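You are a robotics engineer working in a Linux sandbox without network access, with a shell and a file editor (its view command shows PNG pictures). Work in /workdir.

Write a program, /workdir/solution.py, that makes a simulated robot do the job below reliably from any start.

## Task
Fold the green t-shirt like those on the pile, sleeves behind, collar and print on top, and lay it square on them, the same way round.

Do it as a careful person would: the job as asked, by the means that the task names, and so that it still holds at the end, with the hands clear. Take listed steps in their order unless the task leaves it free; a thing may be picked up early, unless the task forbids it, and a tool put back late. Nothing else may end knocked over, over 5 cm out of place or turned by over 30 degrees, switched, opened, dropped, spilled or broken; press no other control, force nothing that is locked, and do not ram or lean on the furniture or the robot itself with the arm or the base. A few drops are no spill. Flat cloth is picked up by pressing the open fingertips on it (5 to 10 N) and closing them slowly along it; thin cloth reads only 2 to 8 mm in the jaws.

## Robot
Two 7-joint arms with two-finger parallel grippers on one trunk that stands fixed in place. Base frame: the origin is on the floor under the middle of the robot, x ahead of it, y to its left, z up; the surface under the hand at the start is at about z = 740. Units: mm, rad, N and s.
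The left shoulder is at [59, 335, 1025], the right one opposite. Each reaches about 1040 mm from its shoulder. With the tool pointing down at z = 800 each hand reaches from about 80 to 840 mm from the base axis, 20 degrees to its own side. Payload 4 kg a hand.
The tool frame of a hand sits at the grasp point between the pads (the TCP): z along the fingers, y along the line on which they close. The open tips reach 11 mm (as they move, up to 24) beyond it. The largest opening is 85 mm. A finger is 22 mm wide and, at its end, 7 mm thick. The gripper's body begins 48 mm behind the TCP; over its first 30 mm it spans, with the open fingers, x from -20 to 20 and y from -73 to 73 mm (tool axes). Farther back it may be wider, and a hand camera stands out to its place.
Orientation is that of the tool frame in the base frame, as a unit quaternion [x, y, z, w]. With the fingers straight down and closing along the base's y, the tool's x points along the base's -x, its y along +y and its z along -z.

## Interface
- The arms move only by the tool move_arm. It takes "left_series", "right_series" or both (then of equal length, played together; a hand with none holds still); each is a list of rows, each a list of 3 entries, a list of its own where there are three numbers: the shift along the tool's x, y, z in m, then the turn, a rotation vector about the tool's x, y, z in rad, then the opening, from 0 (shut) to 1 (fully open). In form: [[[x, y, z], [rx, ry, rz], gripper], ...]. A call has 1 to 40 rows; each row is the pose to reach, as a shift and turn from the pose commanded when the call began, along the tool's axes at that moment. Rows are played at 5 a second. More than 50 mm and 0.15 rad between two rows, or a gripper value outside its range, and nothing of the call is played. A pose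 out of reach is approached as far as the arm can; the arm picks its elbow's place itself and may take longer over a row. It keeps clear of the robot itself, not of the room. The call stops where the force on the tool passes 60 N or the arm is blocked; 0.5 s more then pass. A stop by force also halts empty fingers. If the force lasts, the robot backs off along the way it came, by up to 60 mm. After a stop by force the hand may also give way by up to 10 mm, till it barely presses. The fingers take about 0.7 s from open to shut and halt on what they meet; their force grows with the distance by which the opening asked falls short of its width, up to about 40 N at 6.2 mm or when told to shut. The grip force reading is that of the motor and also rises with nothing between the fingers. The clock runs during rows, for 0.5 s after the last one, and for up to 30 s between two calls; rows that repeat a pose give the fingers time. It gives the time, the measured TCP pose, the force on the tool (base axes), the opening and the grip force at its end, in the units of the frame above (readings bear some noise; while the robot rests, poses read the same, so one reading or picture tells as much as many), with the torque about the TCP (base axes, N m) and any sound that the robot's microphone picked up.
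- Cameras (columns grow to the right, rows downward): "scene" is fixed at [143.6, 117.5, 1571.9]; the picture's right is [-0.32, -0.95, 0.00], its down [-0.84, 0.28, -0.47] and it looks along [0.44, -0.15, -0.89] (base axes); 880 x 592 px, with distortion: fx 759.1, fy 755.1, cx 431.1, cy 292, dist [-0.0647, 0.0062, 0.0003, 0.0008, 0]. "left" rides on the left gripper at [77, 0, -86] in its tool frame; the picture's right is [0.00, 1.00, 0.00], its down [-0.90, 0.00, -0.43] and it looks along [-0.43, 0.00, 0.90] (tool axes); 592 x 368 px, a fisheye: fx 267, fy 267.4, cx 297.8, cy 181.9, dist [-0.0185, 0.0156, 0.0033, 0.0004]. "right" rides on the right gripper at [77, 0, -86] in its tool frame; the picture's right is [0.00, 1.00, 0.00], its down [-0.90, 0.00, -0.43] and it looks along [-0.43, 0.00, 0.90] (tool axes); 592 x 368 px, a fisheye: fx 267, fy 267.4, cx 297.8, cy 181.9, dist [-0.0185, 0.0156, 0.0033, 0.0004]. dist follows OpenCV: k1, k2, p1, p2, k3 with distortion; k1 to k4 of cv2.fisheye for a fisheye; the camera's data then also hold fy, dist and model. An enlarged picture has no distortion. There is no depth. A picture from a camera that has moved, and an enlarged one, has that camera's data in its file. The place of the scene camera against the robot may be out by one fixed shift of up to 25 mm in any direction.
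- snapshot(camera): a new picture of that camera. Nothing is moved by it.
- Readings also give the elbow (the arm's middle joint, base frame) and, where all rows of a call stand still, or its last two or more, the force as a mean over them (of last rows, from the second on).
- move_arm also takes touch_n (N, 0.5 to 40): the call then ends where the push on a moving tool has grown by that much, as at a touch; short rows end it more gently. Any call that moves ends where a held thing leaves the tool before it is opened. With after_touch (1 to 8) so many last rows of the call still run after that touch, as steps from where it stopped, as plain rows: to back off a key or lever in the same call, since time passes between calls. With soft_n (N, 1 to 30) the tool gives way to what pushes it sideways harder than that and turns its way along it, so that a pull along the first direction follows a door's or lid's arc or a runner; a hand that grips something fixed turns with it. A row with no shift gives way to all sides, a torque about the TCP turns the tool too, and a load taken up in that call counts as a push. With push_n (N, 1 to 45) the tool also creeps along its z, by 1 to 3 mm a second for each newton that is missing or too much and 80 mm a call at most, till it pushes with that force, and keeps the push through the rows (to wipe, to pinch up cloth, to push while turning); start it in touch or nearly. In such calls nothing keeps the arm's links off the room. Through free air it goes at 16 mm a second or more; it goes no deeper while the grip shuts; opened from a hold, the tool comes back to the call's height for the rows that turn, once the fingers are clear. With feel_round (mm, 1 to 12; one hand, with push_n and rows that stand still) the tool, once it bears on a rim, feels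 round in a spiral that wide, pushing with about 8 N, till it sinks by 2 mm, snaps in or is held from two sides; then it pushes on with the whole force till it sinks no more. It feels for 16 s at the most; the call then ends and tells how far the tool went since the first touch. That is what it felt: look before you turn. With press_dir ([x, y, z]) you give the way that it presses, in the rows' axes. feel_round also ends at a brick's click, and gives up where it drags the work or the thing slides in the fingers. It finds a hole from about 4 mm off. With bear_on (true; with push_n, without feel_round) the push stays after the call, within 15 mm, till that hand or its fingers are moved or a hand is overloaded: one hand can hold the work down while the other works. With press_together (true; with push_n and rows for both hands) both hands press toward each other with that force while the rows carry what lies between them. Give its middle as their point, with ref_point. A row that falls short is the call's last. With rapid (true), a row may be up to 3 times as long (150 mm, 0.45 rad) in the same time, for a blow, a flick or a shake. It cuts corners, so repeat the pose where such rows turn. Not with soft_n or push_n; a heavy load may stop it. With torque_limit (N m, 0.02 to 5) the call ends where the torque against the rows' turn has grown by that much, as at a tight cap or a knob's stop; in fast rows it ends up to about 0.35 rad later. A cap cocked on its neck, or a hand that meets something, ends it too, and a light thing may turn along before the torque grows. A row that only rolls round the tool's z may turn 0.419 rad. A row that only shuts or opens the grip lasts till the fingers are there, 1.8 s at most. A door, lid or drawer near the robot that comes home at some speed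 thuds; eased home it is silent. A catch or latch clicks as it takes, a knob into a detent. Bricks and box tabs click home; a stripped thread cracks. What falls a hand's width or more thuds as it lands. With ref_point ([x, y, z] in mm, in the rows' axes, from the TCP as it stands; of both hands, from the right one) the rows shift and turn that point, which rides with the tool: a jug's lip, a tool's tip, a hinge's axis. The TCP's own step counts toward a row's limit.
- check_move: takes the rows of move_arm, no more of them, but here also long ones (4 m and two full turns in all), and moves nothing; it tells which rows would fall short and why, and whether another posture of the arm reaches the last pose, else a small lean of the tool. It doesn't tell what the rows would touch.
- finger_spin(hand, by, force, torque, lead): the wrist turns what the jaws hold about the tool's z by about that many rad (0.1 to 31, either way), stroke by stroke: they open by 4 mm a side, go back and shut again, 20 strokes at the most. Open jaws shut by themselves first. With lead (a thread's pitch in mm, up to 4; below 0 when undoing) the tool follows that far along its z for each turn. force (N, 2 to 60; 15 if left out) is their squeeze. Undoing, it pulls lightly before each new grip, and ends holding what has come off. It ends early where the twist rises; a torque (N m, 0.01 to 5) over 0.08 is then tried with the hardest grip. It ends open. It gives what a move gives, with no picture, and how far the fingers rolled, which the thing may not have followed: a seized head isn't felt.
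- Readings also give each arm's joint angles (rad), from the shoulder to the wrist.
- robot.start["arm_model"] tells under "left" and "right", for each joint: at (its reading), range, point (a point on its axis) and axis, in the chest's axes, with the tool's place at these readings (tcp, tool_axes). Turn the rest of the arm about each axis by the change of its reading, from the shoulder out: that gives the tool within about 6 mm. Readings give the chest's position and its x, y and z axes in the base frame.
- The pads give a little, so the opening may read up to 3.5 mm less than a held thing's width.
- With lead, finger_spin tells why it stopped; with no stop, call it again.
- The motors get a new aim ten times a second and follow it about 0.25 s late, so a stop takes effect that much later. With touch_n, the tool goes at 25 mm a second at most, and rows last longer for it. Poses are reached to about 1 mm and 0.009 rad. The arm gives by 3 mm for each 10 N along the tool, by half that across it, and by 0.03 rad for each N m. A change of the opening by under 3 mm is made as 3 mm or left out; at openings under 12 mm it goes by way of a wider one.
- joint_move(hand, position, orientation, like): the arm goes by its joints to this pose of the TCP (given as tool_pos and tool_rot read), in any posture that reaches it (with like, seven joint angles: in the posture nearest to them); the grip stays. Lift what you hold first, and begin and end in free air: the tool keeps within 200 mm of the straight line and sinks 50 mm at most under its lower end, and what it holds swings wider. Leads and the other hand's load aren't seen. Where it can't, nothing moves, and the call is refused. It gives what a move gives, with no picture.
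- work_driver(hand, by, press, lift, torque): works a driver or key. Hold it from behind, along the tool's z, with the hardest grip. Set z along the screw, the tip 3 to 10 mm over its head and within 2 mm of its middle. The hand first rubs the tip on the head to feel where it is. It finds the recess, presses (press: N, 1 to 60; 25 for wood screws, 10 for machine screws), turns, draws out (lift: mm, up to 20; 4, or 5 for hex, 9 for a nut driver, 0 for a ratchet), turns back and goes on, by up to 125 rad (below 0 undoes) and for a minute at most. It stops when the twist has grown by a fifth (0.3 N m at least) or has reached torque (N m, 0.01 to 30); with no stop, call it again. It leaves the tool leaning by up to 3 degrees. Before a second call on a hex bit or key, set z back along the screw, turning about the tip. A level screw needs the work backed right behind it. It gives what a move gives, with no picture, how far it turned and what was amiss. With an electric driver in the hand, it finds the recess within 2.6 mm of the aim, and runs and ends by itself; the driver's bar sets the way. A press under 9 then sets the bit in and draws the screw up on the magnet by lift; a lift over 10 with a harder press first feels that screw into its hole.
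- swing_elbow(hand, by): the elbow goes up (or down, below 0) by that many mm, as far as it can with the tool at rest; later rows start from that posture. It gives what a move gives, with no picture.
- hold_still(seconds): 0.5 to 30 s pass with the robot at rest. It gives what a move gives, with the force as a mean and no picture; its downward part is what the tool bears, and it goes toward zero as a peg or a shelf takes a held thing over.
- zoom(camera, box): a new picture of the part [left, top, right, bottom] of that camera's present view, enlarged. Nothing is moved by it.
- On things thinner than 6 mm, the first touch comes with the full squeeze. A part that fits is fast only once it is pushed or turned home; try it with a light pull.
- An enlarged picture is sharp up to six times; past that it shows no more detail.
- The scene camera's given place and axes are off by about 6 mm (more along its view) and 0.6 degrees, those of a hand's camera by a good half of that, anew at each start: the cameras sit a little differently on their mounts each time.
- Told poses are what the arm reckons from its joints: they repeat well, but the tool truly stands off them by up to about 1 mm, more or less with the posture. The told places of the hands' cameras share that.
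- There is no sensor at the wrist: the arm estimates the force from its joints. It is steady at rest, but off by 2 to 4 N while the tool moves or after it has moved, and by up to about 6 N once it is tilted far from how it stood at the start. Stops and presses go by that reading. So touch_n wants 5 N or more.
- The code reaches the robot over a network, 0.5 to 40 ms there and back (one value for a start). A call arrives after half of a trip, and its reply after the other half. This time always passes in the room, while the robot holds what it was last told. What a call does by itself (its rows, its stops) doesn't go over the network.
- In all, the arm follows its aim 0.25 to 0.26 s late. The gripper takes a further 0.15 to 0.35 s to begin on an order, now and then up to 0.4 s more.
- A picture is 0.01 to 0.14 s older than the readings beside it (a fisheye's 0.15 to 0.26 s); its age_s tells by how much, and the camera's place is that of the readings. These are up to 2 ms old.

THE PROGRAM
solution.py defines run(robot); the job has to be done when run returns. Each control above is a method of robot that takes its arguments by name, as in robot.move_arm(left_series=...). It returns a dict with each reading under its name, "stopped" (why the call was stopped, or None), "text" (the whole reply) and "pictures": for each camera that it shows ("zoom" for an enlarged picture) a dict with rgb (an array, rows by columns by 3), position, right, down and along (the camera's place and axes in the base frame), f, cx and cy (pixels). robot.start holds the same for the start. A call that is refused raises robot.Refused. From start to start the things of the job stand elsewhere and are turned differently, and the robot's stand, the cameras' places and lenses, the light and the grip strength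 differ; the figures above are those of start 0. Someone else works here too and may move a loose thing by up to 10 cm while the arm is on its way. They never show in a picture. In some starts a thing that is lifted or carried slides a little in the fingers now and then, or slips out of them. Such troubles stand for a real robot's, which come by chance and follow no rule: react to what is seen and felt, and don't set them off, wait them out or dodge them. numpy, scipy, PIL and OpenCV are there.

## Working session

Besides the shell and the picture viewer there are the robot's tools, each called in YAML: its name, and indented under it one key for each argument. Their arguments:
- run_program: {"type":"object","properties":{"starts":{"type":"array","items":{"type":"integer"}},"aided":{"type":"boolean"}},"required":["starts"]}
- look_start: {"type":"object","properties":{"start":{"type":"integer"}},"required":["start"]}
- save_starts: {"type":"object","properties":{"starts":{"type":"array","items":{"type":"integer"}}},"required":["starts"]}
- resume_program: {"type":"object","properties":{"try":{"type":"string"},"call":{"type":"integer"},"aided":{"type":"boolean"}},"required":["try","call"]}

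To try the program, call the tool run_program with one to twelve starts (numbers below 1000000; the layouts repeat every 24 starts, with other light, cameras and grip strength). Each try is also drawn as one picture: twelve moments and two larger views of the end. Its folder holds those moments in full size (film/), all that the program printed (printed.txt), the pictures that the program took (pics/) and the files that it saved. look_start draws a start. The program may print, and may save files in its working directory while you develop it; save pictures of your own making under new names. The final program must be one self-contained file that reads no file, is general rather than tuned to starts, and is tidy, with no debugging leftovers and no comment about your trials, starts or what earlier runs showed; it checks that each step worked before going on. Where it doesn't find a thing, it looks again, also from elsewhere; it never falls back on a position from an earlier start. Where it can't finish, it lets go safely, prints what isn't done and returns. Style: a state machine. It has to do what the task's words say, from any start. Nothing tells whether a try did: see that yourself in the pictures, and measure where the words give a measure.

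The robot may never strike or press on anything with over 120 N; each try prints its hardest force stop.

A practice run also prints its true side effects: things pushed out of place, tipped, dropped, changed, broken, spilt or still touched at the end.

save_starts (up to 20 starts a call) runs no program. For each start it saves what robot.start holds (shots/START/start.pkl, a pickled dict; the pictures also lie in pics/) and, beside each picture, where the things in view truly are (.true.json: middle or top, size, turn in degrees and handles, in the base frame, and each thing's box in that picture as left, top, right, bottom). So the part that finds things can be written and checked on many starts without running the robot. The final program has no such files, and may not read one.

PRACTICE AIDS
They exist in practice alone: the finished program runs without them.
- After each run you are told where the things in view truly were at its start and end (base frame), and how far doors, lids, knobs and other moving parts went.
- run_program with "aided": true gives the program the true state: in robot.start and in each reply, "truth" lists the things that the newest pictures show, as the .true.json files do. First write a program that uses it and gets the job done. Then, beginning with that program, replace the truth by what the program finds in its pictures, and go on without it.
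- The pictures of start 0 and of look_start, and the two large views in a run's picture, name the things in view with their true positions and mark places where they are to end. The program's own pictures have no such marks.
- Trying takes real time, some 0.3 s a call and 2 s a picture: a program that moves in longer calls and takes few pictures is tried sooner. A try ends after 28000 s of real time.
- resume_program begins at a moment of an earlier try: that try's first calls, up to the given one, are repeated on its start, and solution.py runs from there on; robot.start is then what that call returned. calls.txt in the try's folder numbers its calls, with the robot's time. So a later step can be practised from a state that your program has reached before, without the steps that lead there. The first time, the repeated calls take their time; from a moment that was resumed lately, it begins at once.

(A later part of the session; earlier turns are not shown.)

```bash
cd /workdir; ls; ls dev; cat dev/main.py
```

```text
dev
pics
runs
shots
solution.py
start0
base.py
cam.py
e1.py
e2.py
e3.py
e4.py
e5.py
fin.py
hook.py
main.py
mont.py
res.py
t1.py
"""Fold a flat T-shirt like those on the pile and lay it on them.

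Both hands pinch the shirt along one fold line, lift it and lay it down in an S, which
puts both sides with their sleeves underneath.  They then pinch the strip across its
middle, so that it hangs in half, and lay it on the pile with the collar half on top.
Units are mm and rad, in the base frame.
"""
import itertools

import cv2
import numpy as np
from scipy.optimize import minimize
from scipy.spatial import cKDTree
from scipy.spatial.transform import Rotation

HANDS = ("left", "right")
SIDE = {"left": 1.0, "right": -1.0}
TABLE_Z = 740.0
DOWN = Rotation.from_quat([0, 1, 0, 0])
CAMERA_IN_TOOL = np.array([77.0, 0.0, -86.0])
FINGER = 24.0           # shut fingertips beyond the TCP
PRESS_N = 7.0
EMPTY_WIDTH = 1.8       # jaws that read less than this hold nothing

SEAM_MARGIN = 19.0      # from the shoulder seam and the hem to the first pinches
SIDE_OPENING = 0.5
SIDE_RIDGE = 18.0       # depth of the cloth in the jaws
MIDDLE_OPENING = 0.65
MIDDLE_RIDGE = 20.0
MIDDLE_HALF = 48.0      # inboard, so that the jaws also bear the flaps and sleeves
MIDDLE_TILT = 0.7       # the wrists stay apart and the far arm reaches the pile


class Trouble(Exception):
    """A step did not work."""


class Lost(Trouble):
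    """A hand no longer holds the cloth."""


# ---------------------------------------------------------------- poses
# A pose is [x, y, z, yaw, lean, tilt, opening].  With all angles zero the fingers point
# down and close along y; lean swings them along that line, tilt toward the camera.

def axes(angle):
    """Unit vectors along and to the left of a heading."""
    return np.array([np.cos(angle), np.sin(angle)]), np.array([-np.sin(angle), np.cos(angle)])


def wrap(angle):
    return (angle + np.pi) % (2 * np.pi) - np.pi


def pose(xy, z, yaw, lean=0.0, tilt=0.0, opening=0.0):
    return np.array([xy[0], xy[1], z, yaw, lean, tilt, opening], float)


def rotation(p):
    return Rotation.from_euler("ZXY", p[..., 3:6]) * DOWN


def changed(poses, rise=0.0, back=0.0, opening=None):
    """The poses raised, drawn back along their fingers, or with another opening."""
    result = {}
    for hand, p in poses.items():
        p = p.copy()
        p[:3] += rotation(p).apply([0, 0, -back]) + [0, 0, rise]
        p[6] = p[6] if opening is None else opening
        result[hand] = p
    return result


def look_pose(xy, z, yaw):
    """Puts the hand camera at (xy, z), with the spot under it clear of the fingers."""
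    p = pose(xy, z, yaw, tilt=0.21, opening=1.0)
    p[:3] -= rotation(p).apply(CAMERA_IN_TOOL)
    return p


def along_poses(middle, z, heading, half, lean=0.0, tilt=0.0):
    """Hands on a lengthwise line, the left one at the collar; they lean to its right."""
    u, _ = axes(heading)
    return {"left": pose(middle + half * u, z, heading + np.pi, lean, tilt),
            "right": pose(middle - half * u, z, heading - np.pi, lean)}


def across_poses(middle, z, heading, lean=0.0):
    """Hands on a crosswise line, tilted toward each other; they lean to the collar."""
    _, v = axes(heading)
    return {hand: pose(middle + side * MIDDLE_HALF * v, z, heading + side * np.pi / 2,
                       -side * lean, MIDDLE_TILT) for hand, side in SIDE.items()}


class Arms:
    """Moves the hands through waypoints, each a dict of hand -> pose."""

    def __init__(self, robot):
        self.robot = robot
        self.reply = robot.start
        self.opening = {hand: min(1.0, self.width(hand) / 85.0) for hand in HANDS}
        self.settled = True
        self.shoulder, self.links, self.bend_limit = {}, {}, {}
        for hand in HANDS:
            model = robot.start["arm_model"][hand]
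            joints = np.array([model["point"][i] for i in (1, 3, 5)] + [model["tcp"]])
            self.shoulder[hand] = joints[0] + robot.start["chest position"]
            self.links[hand] = np.linalg.norm(np.diff(joints, axis=0), axis=1)
            self.bend_limit[hand] = model["range"][5][1]

    def width(self, hand):
        return self.reply[hand + "_grip_width"]

    def pose(self, hand):
        turn = Rotation.from_quat(self.reply[hand + "_tool_rot"]) * DOWN.inv()
        yaw, lean, tilt = turn.as_euler("ZXY")
        centre = SIDE[hand] * 1.9       # each wrist has its room to turn on one side
        x, y, z = self.reply[hand + "_tool_pos"]
        return pose((x, y), z, centre + wrap(yaw - centre), lean, tilt, self.opening[hand])

    def poses(self):
        return {hand: self.pose(hand) for hand in HANDS}

    def margin(self, waypoints):
        """Room left to full stretch, to the sharpest wrist bend and to the shoulders."""
        margins = []
        for hand in waypoints[0]:
            upper, fore, gripper = self.links[hand]
            p = np.array([w[hand] for w in waypoints])
            pointing = rotation(p).apply([0, 0, 1])
            wrist = p[:, :3] - gripper * pointing
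            line = wrist - self.shoulder[hand]
            reach = np.linalg.norm(line, axis=1)
            sag = np.arccos(np.clip((reach ** 2 + fore ** 2 - upper ** 2) / (2 * reach * fore), -1, 1))
            slope, bearing = np.arcsin(line[:, 2] / reach) - sag, np.arctan2(line[:, 1], line[:, 0])
            forearm = np.c_[np.cos(slope) * np.cos(bearing), np.cos(slope) * np.sin(bearing), np.sin(slope)]
            bend = np.arccos((forearm * pointing).sum(axis=1))
            margins += [upper + fore - reach.max(), (self.bend_limit[hand] - bend.max()) * gripper]
            margins += [np.linalg.norm(wrist - s, axis=1).min() - 245 for s in self.shoulder.values()]
        return min(margins)

    def move(self, *waypoints, step=40.0, rows=1, holding=False, **options):
        """Goes straight from waypoint to waypoint, in at least so many rows each."""
        hands = [hand for hand in HANDS if hand in waypoints[0]]
        path = [np.array([self.pose(hand) for hand in hands])]
        for waypoint in waypoints:
            start, goal = path[-1], np.array([waypoint[hand] for hand in hands])
            count = max(rows, np.linalg.norm((goal - start)[:, :3], axis=1).max() / step,
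                        np.linalg.norm((goal - start)[:, 3:6], axis=1).max() / 0.115)
            for share in np.linspace(0, 1, int(np.ceil(count)) + 1)[1:]:
                path.append(np.c_[(start + share * (goal - start))[:, :6], goal[:, 6]])
        for first in range(1, len(path), 40):
            part = np.array(path[first:first + 40])
            self._play({hand: part[:, i] for i, hand in enumerate(hands)}, options)
            if holding and not all(self.holds(hand) for hand in hands):
                raise Lost("the cloth slipped out of a hand")
            short = max(np.linalg.norm(self.pose(hand)[:3] - part[-1, i, :3]) for i, hand in enumerate(hands))
            if self.reply["stopped"] or (short > 12 and "push_n" not in options):
                raise Trouble("a move ended early (%s)" % (self.reply["stopped"] or "out of reach"))

    def _play(self, paths, options):
        series = {}
        for hand, path in paths.items():
            now = self.pose(hand)
            back = rotation(now).inv()
            shifts = back.apply(path[:, :3] - now[:3]) / 1000
            turns = (back * rotation(path)).as_rotvec()
            series[hand + "_series"] = [[s.tolist(), t.tolist(), float(g)]
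                                        for s, t, g in zip(shifts, turns, path[:, 6])]
        try:
            self.reply = self.robot.move_arm(**series, **options)
        except self.robot.Refused as refusal:
            raise Trouble("a move was refused (%s)" % refusal) from refusal
        self.opening.update({hand: path[-1, 6] for hand, path in paths.items()})
        self.settled = False

    def holds(self, hand):
        return self.opening[hand] == 0 and self.width(hand) > EMPTY_WIDTH

    def pinch(self, tilt):
        """Presses the open fingertips straight down and shuts them along the cloth."""
        press = {"push_n": PRESS_N, "press_dir": [-np.sin(tilt), 0.0, np.cos(tilt)]}
        self.move(self.poses(), rows=7, **press)
        here = self.poses()
        half = changed(here, opening=self.opening["left"] / 2)
        shut = changed(here, opening=0.0)
        self.move(half, shut, shut, **press)

    def let_go(self, opening):
        """Opens the jaws a little and draws them off the cloth."""
        self.move(changed(self.poses(), opening=opening))
        self.move(changed(self.poses(), back=45), changed(self.poses(), back=45, rise=70), step=25)

    def picture(self, camera):
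        """Pictures lag behind the readings, so the arms come to rest first."""
        if not self.settled:
            self.reply, self.settled = self.robot.hold_still(seconds=0.5), True
        return self.robot.snapshot(camera=camera)["pictures"][camera]


# ---------------------------------------------------------------- seeing

def project(picture, points):
    """Pixel coordinates of base-frame points."""
    rays = points - picture["position"]
    x, y, z = (rays @ picture[axis] for axis in ("right", "down", "along"))
    k = picture["dist"]
    if picture["model"] == "fisheye":
        radius = np.hypot(x, y) + 1e-9
        angle = np.arctan2(radius, z)
        scale = angle * np.polyval([k[3], k[2], k[1], k[0], 1], angle ** 2) / radius
        a, b = x * scale, y * scale
    else:
        a, b = x / z, y / z
        r2 = a * a + b * b
        scale = np.polyval([k[4], k[1], k[0], 1], r2)
        a, b = (a * scale + 2 * k[2] * a * b + k[3] * (r2 + 2 * a * a),
                b * scale + 2 * k[3] * a * b + k[2] * (r2 + 2 * b * b))
    return picture["f"] * a + picture["cx"], picture["fy"] * b + picture["cy"]


class TopView:
    """A picture laid out on a level plane round a spot, with the table made neutral grey."""

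    def __init__(self, picture, z, centre, radius, cell):
        self.cell = cell
        steps = np.arange(-radius, radius, cell)
        self.xy = np.stack(np.meshgrid(centre[0] + steps, centre[1] + steps, indexing="ij"), -1)
        columns, rows = project(picture, np.dstack([self.xy, np.full(self.xy.shape[:2], z)]))
        rgb = cv2.GaussianBlur(picture["rgb"].astype(np.float32), (0, 0), 0.7)
        level = rgb.min(axis=2)
        rgb *= 200 / np.median(rgb[level > 0.75 * np.percentile(level, 98)], axis=0)
        self.rgb = cv2.remap(rgb, columns.astype(np.float32), rows.astype(np.float32), cv2.INTER_LINEAR)
        height, width = level.shape
        self.seen = (columns > 1) & (columns < width - 2) & (rows > 1) & (rows < height - 2)
        red, green, blue = cv2.split(self.rgb)
        self.cloth = self.seen & (np.minimum(green - red, 2 * (green - blue)) > 0.1 * (green + 20))

    def grown(self, mask, by):
        size = 2 * int(np.ceil(abs(by) / self.cell)) + 1
        kernel = cv2.getStructuringElement(cv2.MORPH_ELLIPSE, (size, size))
        return (cv2.dilate if by > 0 else cv2.erode)(mask.astype(np.uint8), kernel) > 0

    def patches(self, least_area=6000):
        """The green things in view, the largest first."""
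        contours, _ = cv2.findContours(self.cloth.astype(np.uint8), cv2.RETR_EXTERNAL, cv2.CHAIN_APPROX_NONE)
        contours = [c for c in contours if cv2.contourArea(c) * self.cell ** 2 > least_area]
        return sorted((Patch(self, c) for c in contours), key=lambda patch: -patch.area)

    def patch_at(self, xy):
        return min(self.patches(), key=lambda patch: np.linalg.norm(patch.centre - xy), default=None)

    def edges(self):
        """Points where green cloth borders on bare table."""
        bare = self.seen & ~self.cloth & (self.rgb.min(axis=2) > 110)
        bare = self.grown(self.grown(bare, -8), 8)
        rim = self.cloth & ~self.grown(self.cloth, -self.cell)
        return self.xy[rim & self.grown(bare, 4)]


class Patch:
    """The outline of a garment seen from above, with its print."""

    def __init__(self, view, contour):
        mask = cv2.drawContours(np.zeros(view.cloth.shape, np.uint8), [contour], 0, 1, cv2.FILLED) > 0
        self.outline = view.xy[contour[:, 0, 1], contour[:, 0, 0]]
        self.tree = cKDTree(self.outline)
        self.area = mask.sum() * view.cell ** 2
        self.centre = view.xy[mask].mean(axis=0)
        self.whole = view.seen[view.grown(mask, 4)].all() and not (mask[[0, -1]].any() or mask[:, [0, -1]].any())
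        self.emblem = self.heading = None
        red, _, blue = cv2.split(view.rgb)
        ink = np.maximum(red - np.median(red[mask]) - 22, 0) * view.grown(mask, -14)
        emblem = ink * (red - blue > 35)
        words = ink * ~view.grown(emblem > 0, 12)
        if (emblem > 0).sum() * view.cell ** 2 > 300 and (words > 0).sum() * view.cell ** 2 > 100:
            self.emblem, below = (np.tensordot(w, view.xy, 2) / w.sum() for w in (emblem, words))
            self.heading = np.arctan2(*(self.emblem - below)[::-1])

    def align(self):
        """Moves centre and heading onto the mirror line, and measures the ends along it."""
        def asymmetry(guess):
            _, v = axes(self.heading + guess[1] / 200)
            aside = (self.outline[::3] - self.centre) @ v - guess[0]
            return np.minimum(self.tree.query(self.outline[::3] - 2 * aside[:, None] * v)[0], 25).mean()

        best = minimize(asymmetry, [0, 0], method="Nelder-Mead",
                        options={"initial_simplex": [[0, 0], [5, 0], [0, 15]], "xatol": 0.1, "fatol": 0.01})
        self.asymmetry = best.fun
        self.heading = wrap(self.heading + best.x[1] / 200)
        self.u, self.v = axes(self.heading)
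        self.centre = self.centre + best.x[0] * self.v
        self.along, self.aside = ((self.outline - self.centre) @ axis for axis in (self.u, self.v))
        self.bottom = np.median(self.along[(self.along < 0) & (abs(self.aside) < 60)])
        self.top = self.along.max()
        self.length = self.top - self.bottom

    def at(self, along, aside=0.0):
        return self.centre + along * self.u + aside * self.v

    def sides(self, share):
        """Right and left edge, that share of the length above the lower end."""
        row = self.aside[abs(self.along - self.bottom - share * self.length) < 4]
        return np.array([row.min(), row.max()])

    def width(self, *shares):
        return np.mean([np.ptp(self.sides(share)) for share in shares])


# ---------------------------------------------------------------- the job

class Job:
    """Each state does one step, checks it and returns the next state."""

    def __init__(self, robot):
        self.arms = Arms(robot)
        self.pictures = list(robot.start["pictures"].values())
        self.table = TABLE_Z
        self.shirt = self.pile = self.strip = self.pile_top = None
        self.shirt_guess = self.pile_guess = None

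    # -- looking

    def park_pose(self, hand):
        return pose((430, SIDE[hand] * 430), self.table + 300, self.arms.pose(hand)[3], opening=self.arms.opening[hand])

    def survey(self, hand, xy, heading, z, distance, turn=0.0, other=None):
        """Measures the garment at height z near xy from straight above, centring the view on it."""
        for _ in range(4):
            self.arms.move({hand: look_pose(xy, z + distance, heading + turn), **(other or {})})
            patch = TopView(self.arms.picture(hand), z, xy, 0.8 * distance, distance / 330).patch_at(xy)
            if patch is None:
                return None
            if patch.heading is not None:
                patch.align()
                centred = np.linalg.norm(patch.centre - xy) < 0.09 * distance and abs(patch.heading - heading) < 0.15
                if patch.whole and centred:
                    return patch
                heading = np.clip(patch.heading, -1.3, 1.3)
            xy = patch.centre
        return None

    def print_height(self, hand, patch, z):
        """Height of the print under the hand, by its parallax over a step sideways."""
        first = self.arms.picture(hand)
        aside = self.arms.pose(hand)
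        aside[:2] += 90 * axes(aside[3])[1] * np.sign(axes(aside[3])[1][0] + 1e-9)
        self.arms.move({hand: aside})
        second = self.arms.picture(hand)
        found = [TopView(p, z, patch.centre, 220, 1.0).patch_at(patch.centre) for p in (first, second)]
        if any(f is None or f.emblem is None for f in found):
            raise Trouble("the print on the pile is not to be seen")
        base = (first["position"] - second["position"])[:2]
        scale = 1 - (found[0].emblem - found[1].emblem) @ base / (base @ base)
        return first["position"][2] - (first["position"][2] - z) / scale

    def still_there(self, patch):
        """Whether the cloth edges that the lowered hands see are where they were measured."""
        edges = np.vstack([TopView(self.arms.picture(hand), self.table + 4, self.arms.pose(hand), 130, 1.5).edges()
                           for hand in HANDS])
        return len(edges) > 30 and np.percentile(patch.tree.query(edges)[0], 80) < 10

    def search(self):
        """Finds shirt and pile roughly, in the pictures at hand and then from overviews."""
        for x, y in (480, 250), (380, 380), (600, 150), (None, None):
            patches = sorted((patch for picture in self.pictures
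                              for patch in TopView(picture, self.table, (450, 0), 750, 4.0).patches(10000)
                              if 150 < patch.centre[0] < 750), key=lambda patch: -patch.area)
            self.pictures = []
            apart = [patch for patch in patches if np.linalg.norm(patch.centre - patches[0].centre) > 300]
            if apart:
                self.shirt_guess = patches[0].centre, np.clip(patches[0].heading or 0.0, -0.5, 0.5)
                self.pile_guess = apart[0].centre
                return self.measure_pile
            if x is not None:
                self.arms.move({hand: look_pose((x, side * y), self.table + 500, 0.0) for hand, side in SIDE.items()})
                self.pictures = [self.arms.picture(camera) for camera in ("scene",) + HANDS]
        raise Trouble("the shirt and the pile were not both found")

    def measure_pile(self):
        hand = "left" if self.pile_guess[1] > 0 else "right"
        turn = SIDE[hand] * np.pi / 2
        rough = self.survey(hand, self.pile_guess, 0.0, self.table + 50, 350, turn)
        if rough is None:
            raise Trouble("the pile was not found")
        self.pile_top = self.print_height(hand, rough, self.table + 50)
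        self.pile = self.survey(hand, rough.centre, rough.heading, self.pile_top - 10, 330, turn)
        if self.pile is None or self.pile.asymmetry > 6 or not 5 < self.pile_top - self.table < 200:
            raise Trouble("the pile could not be measured")
        self.pile_guess = self.pile.centre
        return self.measure_shirt

    def measure_shirt(self):
        xy, heading = self.shirt_guess
        other, hand = sorted(HANDS, key=lambda h: self.arms.margin(
            [{h: look_pose(xy, self.table + 555, heading + np.pi)}]))
        aside = self.park_pose(other)
        aside[3] = SIDE[other] * np.pi
        self.shirt = self.survey(hand, xy, heading, self.table + 3, 550, SIDE[hand] * np.pi, {other: aside})
        if self.shirt is None or self.shirt.asymmetry > 8 or self.shirt.area < 3 * self.pile.area:
            raise Trouble("the shirt does not lie open")
        self.shirt_guess = self.shirt.centre, self.shirt.heading
        return self.plan_sides

    # -- folding the sides behind

    def side_path(self, centre, heading, tilt):
        """Waypoints from the pinch on the flat shirt to a strip with this centre and heading."""
        shirt, fold = self.shirt, self.fold
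        shoulder = shirt.along[(abs(abs(shirt.aside) - fold) < 3) & (shirt.along > 0)].mean()
        half = (shoulder - shirt.bottom) / 2 - SEAM_MARGIN
        start = shirt.at((shoulder + shirt.bottom) / 2, fold)
        hanging = fold + np.ptp(shirt.aside) / 2 - SIDE_RIDGE
        body = 2 * fold - SIDE_RIDGE
        floor = self.table + FINGER
        _, v = axes(heading)

        def lay(inward, height, lean):
            """The fingertips this far inside the strip's left edge and above the table."""
            spot = centre + (fold - inward + FINGER * np.sin(lean)) * v
            return along_poses(spot, self.table + height + FINGER * np.cos(lean), heading, half + 1.5, lean, tilt)

        first = hanging - body
        touch = SIDE_RIDGE + body - first
        over = centre + (fold - touch + 8) * v
        lift = [along_poses(start, floor, shirt.heading, half, 0.0, tilt),
                along_poses(start - 20 * shirt.v, floor + 100, shirt.heading, half + 1.5, 0.1, tilt)]
        for share in 0.25, 0.6, 1.0:
            lift.append(along_poses((1 - share) * (start - 50 * shirt.v) + share * over,
                                    floor + 140 + share * (hanging - 120),
                                    shirt.heading + share * (heading - shirt.heading), half + 1.5, 0.25, tilt))
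        down = [lay(touch, hanging, 0.25), lay(touch + first + 4, body - 4, 0.25),
                lay(SIDE_RIDGE + 0.55 * body, 0.6 * body, 0.35), lay(SIDE_RIDGE + 35, 34, 0.55),
                lay(SIDE_RIDGE, 17, 0.6)]
        return lift, down

    def plan_sides(self):
        """Chooses where the strip is to lie, so that both arms have room for every step."""
        self.fold = self.pile.width(0.3, 0.5, 0.7) / 2 + 2
        nearest = min(self.shirt.outline[:, 0].min(), self.pile.outline[:, 0].min())
        plans = []
        for tilt in 0.0, 0.25, 0.5:
            for x, y, heading in itertools.product(range(460, 601, 20), range(-60, 181, 30), (0.6, 0.75, 0.9)):
                centre, (u, v) = np.array([x, y], float), axes(heading)
                corners = np.array([centre + a * self.shirt.length / 2 * u + b * self.fold * v
                                    for a in (-1, 1) for b in (-1, 1)])
                if corners[:, 0].min() < nearest + 10 or self.pile.tree.query(corners)[0].min() < 90:
                    continue
                lift, down = self.side_path(centre, heading, tilt)
                middle = across_poses(centre, self.table + FINGER, heading)
                later = self.arms.margin(lift[2:] + down + [middle])
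                plans.append((min(later, self.arms.margin(lift[:2]) + 40), later, x, y, heading, tilt))
            if plans and max(plans)[0] > 45:
                break
        if not plans or max(plans)[0] < 10:
            raise Trouble("the shirt is out of reach")
        *_, x, y, heading, self.side_tilt = max(plans)
        self.station = np.array([x, y], float), heading
        return self.pinch_side

    def pinch_side(self):
        lift, _ = self.side_path(*self.station, self.side_tilt)
        spots = changed(lift[0], opening=SIDE_OPENING)
        self.arms.move(changed(spots, rise=110), changed(spots, rise=7))
        if not self.still_there(self.shirt):
            self.arms.move(changed(spots, rise=140))
            return self.measure_shirt
        self.arms.pinch(0.0)
        self.table = self.arms.pose("right")[2] - FINGER - 2
        return self.fold_sides

    def fold_sides(self):
        lift, down = self.side_path(*self.station, self.side_tilt)
        self.arms.move(*lift[1:], lift[-1], step=28, holding=True)
        self.arms.move(*down, step=20, holding=True)
        self.arms.let_go(0.25)
        return self.measure_strip

    def measure_strip(self):
        centre, heading = self.station
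        aside = across_poses(centre - 170 * axes(heading)[1], self.table + 240, heading)["right"]
        aside[5:] = 0.3, MIDDLE_OPENING
        self.arms.move(changed(self.arms.poses(), rise=60))
        self.strip = self.survey("left", centre, heading, self.table + 9, 380, np.pi / 2, other={"right": aside})
        if self.strip is None:
            raise Trouble("the sides are not folded")
        return self.pinch_middle

    # -- folding in half onto the pile

    def pinch_middle(self):
        strip = self.strip
        along = strip.bottom + strip.length / 2 - 8
        self.middle = strip.at(along, strip.sides(0.48).mean())
        self.drop = strip.top - along - MIDDLE_RIDGE
        spots = changed(across_poses(self.middle, self.table + FINGER, strip.heading), opening=MIDDLE_OPENING)
        self.arms.move(changed(spots, rise=90, back=60), changed(spots, rise=50), changed(spots, rise=12))
        if not self.still_there(strip):
            self.arms.move(changed(spots, rise=60, back=80))
            return self.measure_strip
        self.arms.pinch(MIDDLE_TILT)
        return self.stack

    def stack(self):
        pile, heading = self.pile, self.strip.heading
        floor = self.pile_top + FINGER - 4
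        high = floor + self.drop + 30
        far, near = pile.top + 2, pile.bottom + MIDDLE_RIDGE - 1
        self.arms.move(across_poses(self.middle, self.table + 140, heading),
                       across_poses(self.middle, high, heading, 0.2), step=25, holding=True)
        over = across_poses(pile.at(far), high, pile.heading, 0.5)
        self.arms.move(across_poses((self.middle + pile.at(far)) / 2, high, (heading + pile.heading) / 2, 0.35),
                       over, over, step=32, holding=True)
        self.arms.move(*(across_poses(pile.at(far + share * (near - far)), floor + height, pile.heading, lean)
                         for share, height, lean in ((0, self.drop - 3, 0.5), (0.5, 0.54 * self.drop, 0.3),
                                                     (0.85, 53, 0.2), (1, 18, 0.2))), step=20, holding=True)
        self.arms.let_go(0.35)
        return self.verify

    def verify(self):
        pile = self.pile
        hand, other = HANDS if pile.centre[1] > 0 else HANDS[::-1]
        away = self.park_pose(other)
        away[1] /= 2
        self.arms.move({other: away})
        top = self.survey(hand, pile.centre, pile.heading, self.pile_top + 12, 330, SIDE[hand] * np.pi / 2)
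        if top is None:
            raise Trouble("the shirt does not lie on the pile with its print up")
        self.top = top
        print("The shirt is folded and lies on the pile.")
        return None


def run(robot):
    job = Job(robot)
    state = job.search
    try:
        while state:
            state = state()
    except Trouble as trouble:
        print("Not done:", trouble)
```

```bash
cd /workdir; cat dev/hook.py; cat dev/res.py; cat dev/mont.py; cat dev/cam.py; ls -d */ ; ls tries* runs* 2>/dev/null
```

```text
# ======== development wrapper
import time as _time
_run = run
def run(robot):
    t0 = _time.time(); n = [0]
    class W:
        start = robot.start; Refused = robot.Refused; truth = robot.start.get("truth")
        def __getattr__(s, name):
            def call(**kw):
                r = getattr(robot, name)(**kw); n[0] += 1
                if "truth" in r and r["truth"]: W.truth = r["truth"]
                if name == "move_arm":
                    x = [l for l in r["text"].split("\n") if not l.startswith(("left_", "right_", "chest", "time")) and "joints allow" not in l]
                    LOG.write("%d t=%.1f real=%.0f stop=%s %s %s\n" % (n[0], r["time"], _time.time() - t0, r["stopped"], " | ".join(
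                        "%s p=%s F=%s w=%.1f g=%.0f" % (h[0], np.round(r[h + "_tool_pos"]), np.round(r[h + "_ft_force"]), r[h + "_grip_width"], r[h + "_grip_force"]) for h in HANDS), x or ""))
                    LOG.flush()
                    if x or r["stopped"]: print("#%d" % n[0], r["stopped"], x)
                return r
            return call
    LOG = open("log.txt", "w")
    def rel(p):
        for t in W.truth or []:
            if t["name"] == "green t-shirt":
                f = lambda q: [int((np.array(q[:2]) - p.centre) @ a) for a in (p.u, p.v)] + [int(q[2])]
                return "true hem/sleeves %s neck %s top %d" % ([f(q) for q in t["own_corners"]], f(t["neck"]), t["top_z"])
        return ""
    def show(p):
        return "c=%s h=%.1f L=%.0f [%.0f,%.0f] asym=%.1f emb=%s sides=%s" % (p.centre.round(), np.degrees(p.heading), p.length, p.bottom, p.top, p.asymmetry,
            [int((p.emblem - p.centre) @ a) for a in (p.u, p.v)], [p.sides(s).round().astype(int).tolist() for s in (0.08, 0.3, 0.5, 0.7, 0.88)])
    def wrapped(name, f):
        def g(self):
            LOG.write("== %s\n" % name)
            try:
                return f(self)
            except Trouble as e:
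                print("#%d %s: TROUBLE %s" % (n[0], name, e)); raise
            finally:
              try:
                if name == "measure_pile" and self.pile: print("#%d pile top %.0f" % (n[0], self.pile_top), show(self.pile))
                if name == "measure_shirt" and self.shirt: print("shirt %s %s" % (show(self.shirt), rel(self.shirt)))
                if name == "plan_sides": print("plan %s tilt %s fold %.1f" % (self.station, self.side_tilt, self.fold))
                if name == "measure_strip" and self.strip: print("#%d strip" % n[0], show(self.strip), rel(self.strip))
                if name == "verify" and getattr(self, "top", None): print("#%d top" % n[0], show(self.top), rel(self.pile)); W().snapshot(camera="scene")
              except Exception as e: print("hook", repr(e))
        g.__name__ = name
        return g
    for name in [k for k, f in vars(Job).items() if callable(f) and f.__code__.co_argcount == 1 and not k.startswith("_")]:
        setattr(Job, name, wrapped(name, getattr(Job, name)))
    _run(W())
    print("real %.0f s" % (_time.time() - t0))
import sys,glob,re,os; sys.path.insert(0,'/workdir/dev')
from cam import *
import main
def L(f):
    p=load(f); return {k:(np.array(v) if isinstance(v,list) else v) for k,v in p.items()}
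tiles=[]
for d in [d for r in sys.argv[1:] for d in sorted(glob.glob(f'/workdir/runs/{r}*'))]:
    t=open(d+'/printed.txt').read()
    m=re.findall(r'pile top (\d+) c=\[ *(-?\d+)\. +(-?\d+)\.',t)
    if not m: continue
    z,x,y=map(float,m[-1])
    fs=sorted(glob.glob(d+'/pics/*right.png')); kw=dict(x0=x-140,x1=x+140,y0=y-130,y1=y+130,res=0.7,grid=False)
    im=ortho(L(fs[-1]),812,**kw)
    pf=[f for f in fs if int(os.path.basename(f)[:3])<=12][-1] if len(fs)>3 else None
    cv2.rectangle(im,(int((130-94.5)/.7),int((140-117.5)/.7)),(int((130+94.5)/.7),int((140+111.5)/.7)),(0,0,255),1)
    cv2.putText(im,os.path.basename(d),(4,14),0,0.5,(255,0,0),1)
    tiles.append(im)
n=min(4,len(tiles))
while len(tiles)%n: tiles.append(np.zeros_like(tiles[0]))
h=min(t.shape[0] for t in tiles); w=min(t.shape[1] for t in tiles); tiles=[t[:h,:w] for t in tiles]
cv2.imwrite('/workdir/pics/o.png',np.vstack([np.hstack(tiles[i:i+n]) for i in range(0,len(tiles),n)]))
import sys,glob,cv2,numpy as np,os
d=sys.argv[1]; pat=sys.argv[2] if len(sys.argv)>2 else '*'; cols=int(sys.argv[3]) if len(sys.argv)>3 else 3
lo=int(sys.argv[4]) if len(sys.argv)>4 else 1; hi=int(sys.argv[5]) if len(sys.argv)>5 else 9999
fs=[f for f in sorted(glob.glob(f'{d}/pics/*{pat}.png')) if lo<=int(os.path.basename(f)[:3])<=hi]
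ims=[]
for f in fs:
    im=cv2.imread(f); s=min(520/im.shape[1],350/im.shape[0]); im=cv2.resize(im,None,fx=s,fy=s,interpolation=cv2.INTER_AREA)
    c=np.zeros((350,520,3),np.uint8); c[:im.shape[0],:im.shape[1]]=im[:350,:520]
    cv2.putText(c,os.path.basename(f)[:-4],(5,18),0,0.6,(0,0,255),2); ims.append(c)
while len(ims)%cols: ims.append(np.zeros_like(ims[0]))
cv2.imwrite('/workdir/pics/m.png',np.vstack([np.hstack(ims[i:i+cols]) for i in range(0,len(ims),cols)]))
import numpy as np, cv2
def project(cam,P):
    P=np.asarray(P,float); d=P-np.asarray(cam['position'])
    x=d@np.asarray(cam['right']); y=d@np.asarray(cam['down']); z=d@np.asarray(cam['along'])
    m=cam.get('model'); k=cam.get('dist')
    if m=='fisheye':
        r=np.hypot(x,y)+1e-9; th=np.arctan2(r,z); t2=th*th
        s=th*(1+t2*(k[0]+t2*(k[1]+t2*(k[2]+t2*k[3]))))/r
        a,b=x*s,y*s
    else:
        a,b=x/z,y/z
        if k is not None:
            r2=a*a+b*b; s=1+r2*(k[0]+r2*(k[1]+r2*k[4]))
            a,b=a*s+2*k[2]*a*b+k[3]*(r2+2*a*a), b*s+k[2]*(r2+2*b*b)+2*k[3]*a*b
    return np.stack([cam['f']*a+cam['cx'],cam.get('fy',cam['f'])*b+cam['cy']],-1)
def ortho(cam,z,x0=100,x1=950,y0=-650,y1=550,res=1.0,grid=True):
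    xs=np.arange(x1,x0,-res); ys=np.arange(y1,y0,-res)
    X,Y=np.meshgrid(xs,ys,indexing='ij')
    uv=project(cam,np.stack([X,Y,np.full_like(X,z)],-1)).astype(np.float32)
    im=cv2.remap(np.ascontiguousarray(cam['rgb'][...,::-1]),uv[...,0],uv[...,1],cv2.INTER_LINEAR)
    if grid:
        ov=im.copy()
        for x in range(int(np.ceil(x0/50)*50),int(x1),50):
            r=int((x1-x)/res); cv2.line(ov,(0,r),(im.shape[1],r),(0,0,255),1)
        for y in range(int(np.ceil(y0/50)*50),int(y1),50):
            c=int((y1-y)/res); cv2.line(ov,(c,0),(c,im.shape[0]),(0,0,255),1)
        im=cv2.addWeighted(im,0.8,ov,0.2,0)
        for x in range(int(np.ceil(x0/50)*50),int(x1),50):
            cv2.putText(im,str(x),(2,int((x1-x)/res)),0,0.35,(0,0,255),1)
        for y in range(int(np.ceil(y0/50)*50),int(y1),50):
            cv2.putText(im,str(y),(int((y1-y)/res),10),0,0.35,(0,0,255),1)
    return im
import json
def load(f):
    c=json.load(open(f[:-4]+'.json')); c['rgb']=cv2.imread(f)[...,::-1]; return c
dev/
pics/
runs/
shots/
start0/
runs:
003_start15
004_start15
005_start15
006_start15
007_start15
008_start0
008_start2
008_start7
009_start0
009_start2
009_start7
```

```bash
cd /workdir; cat runs/009_start2/printed.txt; cat runs/009_start2/log.txt; ls runs/009_start2 runs/009_start2/*/; nproc; cat shots/7/pics/000_scene.true.json
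```

```text
#10 pile top 796 c=[ 471. -399.] h=1.3 L=222 [-108,114] asym=1.0 emb=[-2, 2] sides=[[-86, 86], [-89, 89], [-90, 91], [-91, 91], [-91, 91]]
shirt c=[538.  73.] h=6.0 L=441 [-221,219] asym=0.8 emb=[99, 0] sides=[[-162, 162], [-162, 163], [-163, 164], [-245, 245], [-172, 173]] true hem/sleeves [[-224, 166, 742], [-225, -166, 742], [120, -252, 743], [120, 251, 743]] neck [208, 0, 742] top 748
plan (array([540.,  30.]), 0.75) tilt 0.0 fold 92.2
#25 None ['right hand out of reach, approached as far as the arm can: row 15 (row 15: joint 4 at its end (1 is at the shoulder); short by 8.0 mm and 0.035 rad)']
#27 strip c=[533.  37.] h=43.4 L=434 [-210,224] asym=2.4 emb=[111, -9] sides=[[-81, 81], [-82, 82], [-83, 82], [-81, 82], [-77, 84]] true hem/sleeves [[-211, 19, 742], [-211, -3, 742], [110, 46, 741], [130, -58, 746]] neck [216, -10, 742] top 764
The shirt is folded and lies on the pile.
#42 top c=[ 485. -403.] h=-0.2 L=231 [-114,116] asym=2.5 emb=[-3, -11] sides=[[-78, 83], [-88, 86], [-93, 90], [-95, 97], [-98, 96]] true hem/sleeves [[94, 35, 808], [98, -12, 811], [46, 32, 809], [50, -50, 816]] neck [110, -19, 809] top 838
real 408 s
== search
== measure_pile
1 t=3.5 real=4 stop=None l p=[ 506.  196. 1028.] F=[-0. -0. -0.] w=85.1 g=0 | r p=[ 478. -482. 1040.] F=[-0.  0.  1.] w=85.1 g=0 
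5 t=5.7 real=8 stop=None l p=[ 506.  196. 1028.] F=[-0. -0. -1.] w=85.1 g=0 | r p=[ 569. -482. 1039.] F=[-1. -0. -0.] w=85.1 g=0 
8 t=8.0 real=12 stop=None l p=[ 506.  196. 1028.] F=[-1.  0. -1.] w=85.1 g=0 | r p=[ 472. -456. 1016.] F=[ 0. -0.  1.] w=85.1 g=0 
== measure_shirt
11 t=15.4 real=20 stop=None l p=[ 488.   61. 1193.] F=[ 0.  1. -2.] w=85.1 g=0 | r p=[ 430. -430. 1040.] F=[-0. -1.  0.] w=85.1 g=0 
== plan_sides
== pinch_side
14 t=21.0 real=30 stop=None l p=[707. 186. 771.] F=[-3. -0. -1.] w=42.4 g=0 | r p=[327. 144. 770.] F=[-1. -0. -0.] w=42.8 g=0 
18 t=24.1 real=47 stop=None l p=[708. 185. 765.] F=[-3.  2.  7.] w=42.4 g=1 | r p=[328. 144. 764.] F=[-2. -2.  7.] w=43.1 g=1 
19 t=31.6 real=109 stop=None l p=[708. 184. 767.] F=[-2.  1.  8.] w=3.6 g=24 | r p=[328. 145. 766.] F=[0. 1. 6.] w=3.2 g=24 
== fold_sides
20 t=35.7 real=146 stop=None l p=[ 627.  217. 1108.] F=[-4. -0. -1.] w=3.6 g=24 | r p=[ 345.  -42. 1110.] F=[-1. -1. -1.] w=3.2 g=24 
21 t=41.6 real=195 stop=None l p=[620. 227. 778.] F=[-3. -2. -0.] w=3.6 g=24 | r p=[339. -36. 777.] F=[-0. -1. -2.] w=3.2 g=24 
22 t=43.0 real=206 stop=None l p=[620. 227. 778.] F=[-2. -1. -1.] w=21.7 g=0 | r p=[339. -35. 777.] F=[-1. -2. -1.] w=21.3 g=0 
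23 t=44.5 real=212 stop=None l p=[603. 245. 885.] F=[-3. -0. -2.] w=21.7 g=0 | r p=[322. -18. 885.] F=[ 0. -1. -1.] w=21.3 g=0 
== measure_strip
24 t=45.4 real=214 stop=None l p=[603. 246. 946.] F=[-3. -0. -2.] w=21.7 g=0 | r p=[322. -18. 945.] F=[-1. -1. -1.] w=21.3 g=0 
25 t=49.7 real=218 stop=None l p=[ 501.   72. 1028.] F=[-1.  1. -2.] w=85.1 g=0 | r p=[ 682. -129.  978.] F=[-1.  0. -0.] w=55.3 g=0 ['right hand out of reach, approached as far as the arm can: row 15 (row 15: joint 4 at its end (1 is at the shoulder); short by 8.0 mm and 0.035 rad)']
== pinch_middle
28 t=53.8 real=227 stop=None l p=[499.  71. 776.] F=[-3.  0. -2.] w=55.3 g=0 | r p=[565.   1. 776.] F=[-2. -0. -1.] w=55.3 g=0 
32 t=56.8 real=249 stop=None l p=[499.  71. 766.] F=[-4.  0.  7.] w=55.7 g=2 | r p=[566.   1. 765.] F=[-2. -1.  7.] w=56.0 g=1 
33 t=59.5 real=272 stop=None l p=[500.  70. 770.] F=[-3.  0.  8.] w=7.6 g=14 | r p=[566.   2. 769.] F=[-1.  1.  7.] w=7.6 g=14 
== stack
34 t=62.8 real=299 stop=None l p=[ 499.   71. 1046.] F=[-3. -1. -0.] w=7.2 g=14 | r p=[ 565.    3. 1046.] F=[-0.  1. -0.] w=6.8 g=14 
35 t=66.6 real=330 stop=None l p=[ 587. -347. 1051.] F=[-2.  0. -0.] w=6.8 g=12 | r p=[ 590. -444. 1052.] F=[ 0.  1. -0.] w=6.8 g=13 
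36 t=70.5 real=371 stop=None l p=[ 383. -353.  837.] F=[-2. -0.  3.] w=7.2 g=13 | r p=[ 383. -447.  836.] F=[2. 2. 4.] w=7.2 g=14 
37 t=72.4 real=391 stop=None l p=[ 383. -353.  837.] F=[-4. -0. -0.] w=30.0 g=0 | r p=[ 384. -448.  835.] F=[-0.  2.  0.] w=30.0 g=0 
38 t=73.9 real=399 stop=None l p=[ 374. -324.  937.] F=[-3.  0.  0.] w=30.0 g=0 | r p=[ 377. -476.  938.] F=[-0.  1. -1.] w=30.0 g=0 
== verify
39 t=77.3 real=401 stop=None l p=[ 433.  215. 1040.] F=[-1.  1. -1.] w=30.0 g=0 | r p=[ 377. -476.  938.] F=[-2.  0. -1.] w=30.0 g=0 
40 t=79.5 real=404 stop=None l p=[ 433.  215. 1039.] F=[-0.  2. -0.] w=30.0 g=0 | r p=[ 472. -457. 1037.] F=[-1. -0.  0.] w=85.1 g=0 
runs/009_start2:
calls.txt
film
film.png
log.txt
pics
printed.txt
solution.py

runs/009_start2/film/:
00_0s.png
01_6s.png
02_15s.png
03_21s.png
04_32s.png
05_42s.png
06_55s.png
07_63s.png
08_71s.png
09_77s.png
10_81s.png
11_81s.png

runs/009_start2/pics/:
000_left.json
000_left.png
000_right.json
000_right.png
000_scene.json
000_scene.png
003_right.json
003_right.png
004_right.json
004_right.png
008_right.json
008_right.png
011_right.json
011_right.png
015_left.json
015_left.png
019_left.json
019_left.png
020_right.json
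020_right.png
033_left.json
033_left.png
037_left.json
037_left.png
038_right.json
038_right.png
052_right.json
052_right.png
053_scene.json
053_scene.png
2
{"time_s": 0.0, "things": [{"name": "green t-shirt", "centre": [546.0, 90.0, 742.0], "corners": [[277.0, -6.0, 742.0], [587.0, -184.0, 743.0], [726.0, 301.0, 743.0], [369.0, 314.0, 742.0]], "top_z": 748.0, "own_corners": [[369.0, 314.0, 742.0], [277.0, -6.0, 742.0], [587.0, -184.0, 743.0], [726.0, 301.0, 743.0]], "lies_open": 1.0, "neck": [741.0, 34.0, 742.0], "box": [286, 182, 747, 601]}, {"name": "folded green t-shirt", "centre": [421.0, -349.0, 792.0], "size": [189.0, 229.0, 21.0], "yaw": -90.0, "tilt": 0, "foot_top_z": [782.0, 802.0]}, {"name": "folded green t-shirt", "centre": [427.0, -355.0, 771.0], "size": [189.0, 229.0, 21.0], "yaw": -89.0, "tilt": 0, "foot_top_z": [758.0, 783.0]}, {"name": "folded green t-shirt", "centre": [430.0, -351.0, 750.0], "size": [189.0, 229.0, 21.0], "yaw": -91.0, "tilt": 0, "foot_top_z": [738.0, 762.0]}, {"name": "fusilli box", "centre": [887.0, 530.0, 832.0], "size": [125.0, 60.0, 185.0], "yaw": -99.0, "tilt": 0, "foot_top_z": [740.0, 925.0], "box": [881, 180, 892, 209]}]}
```

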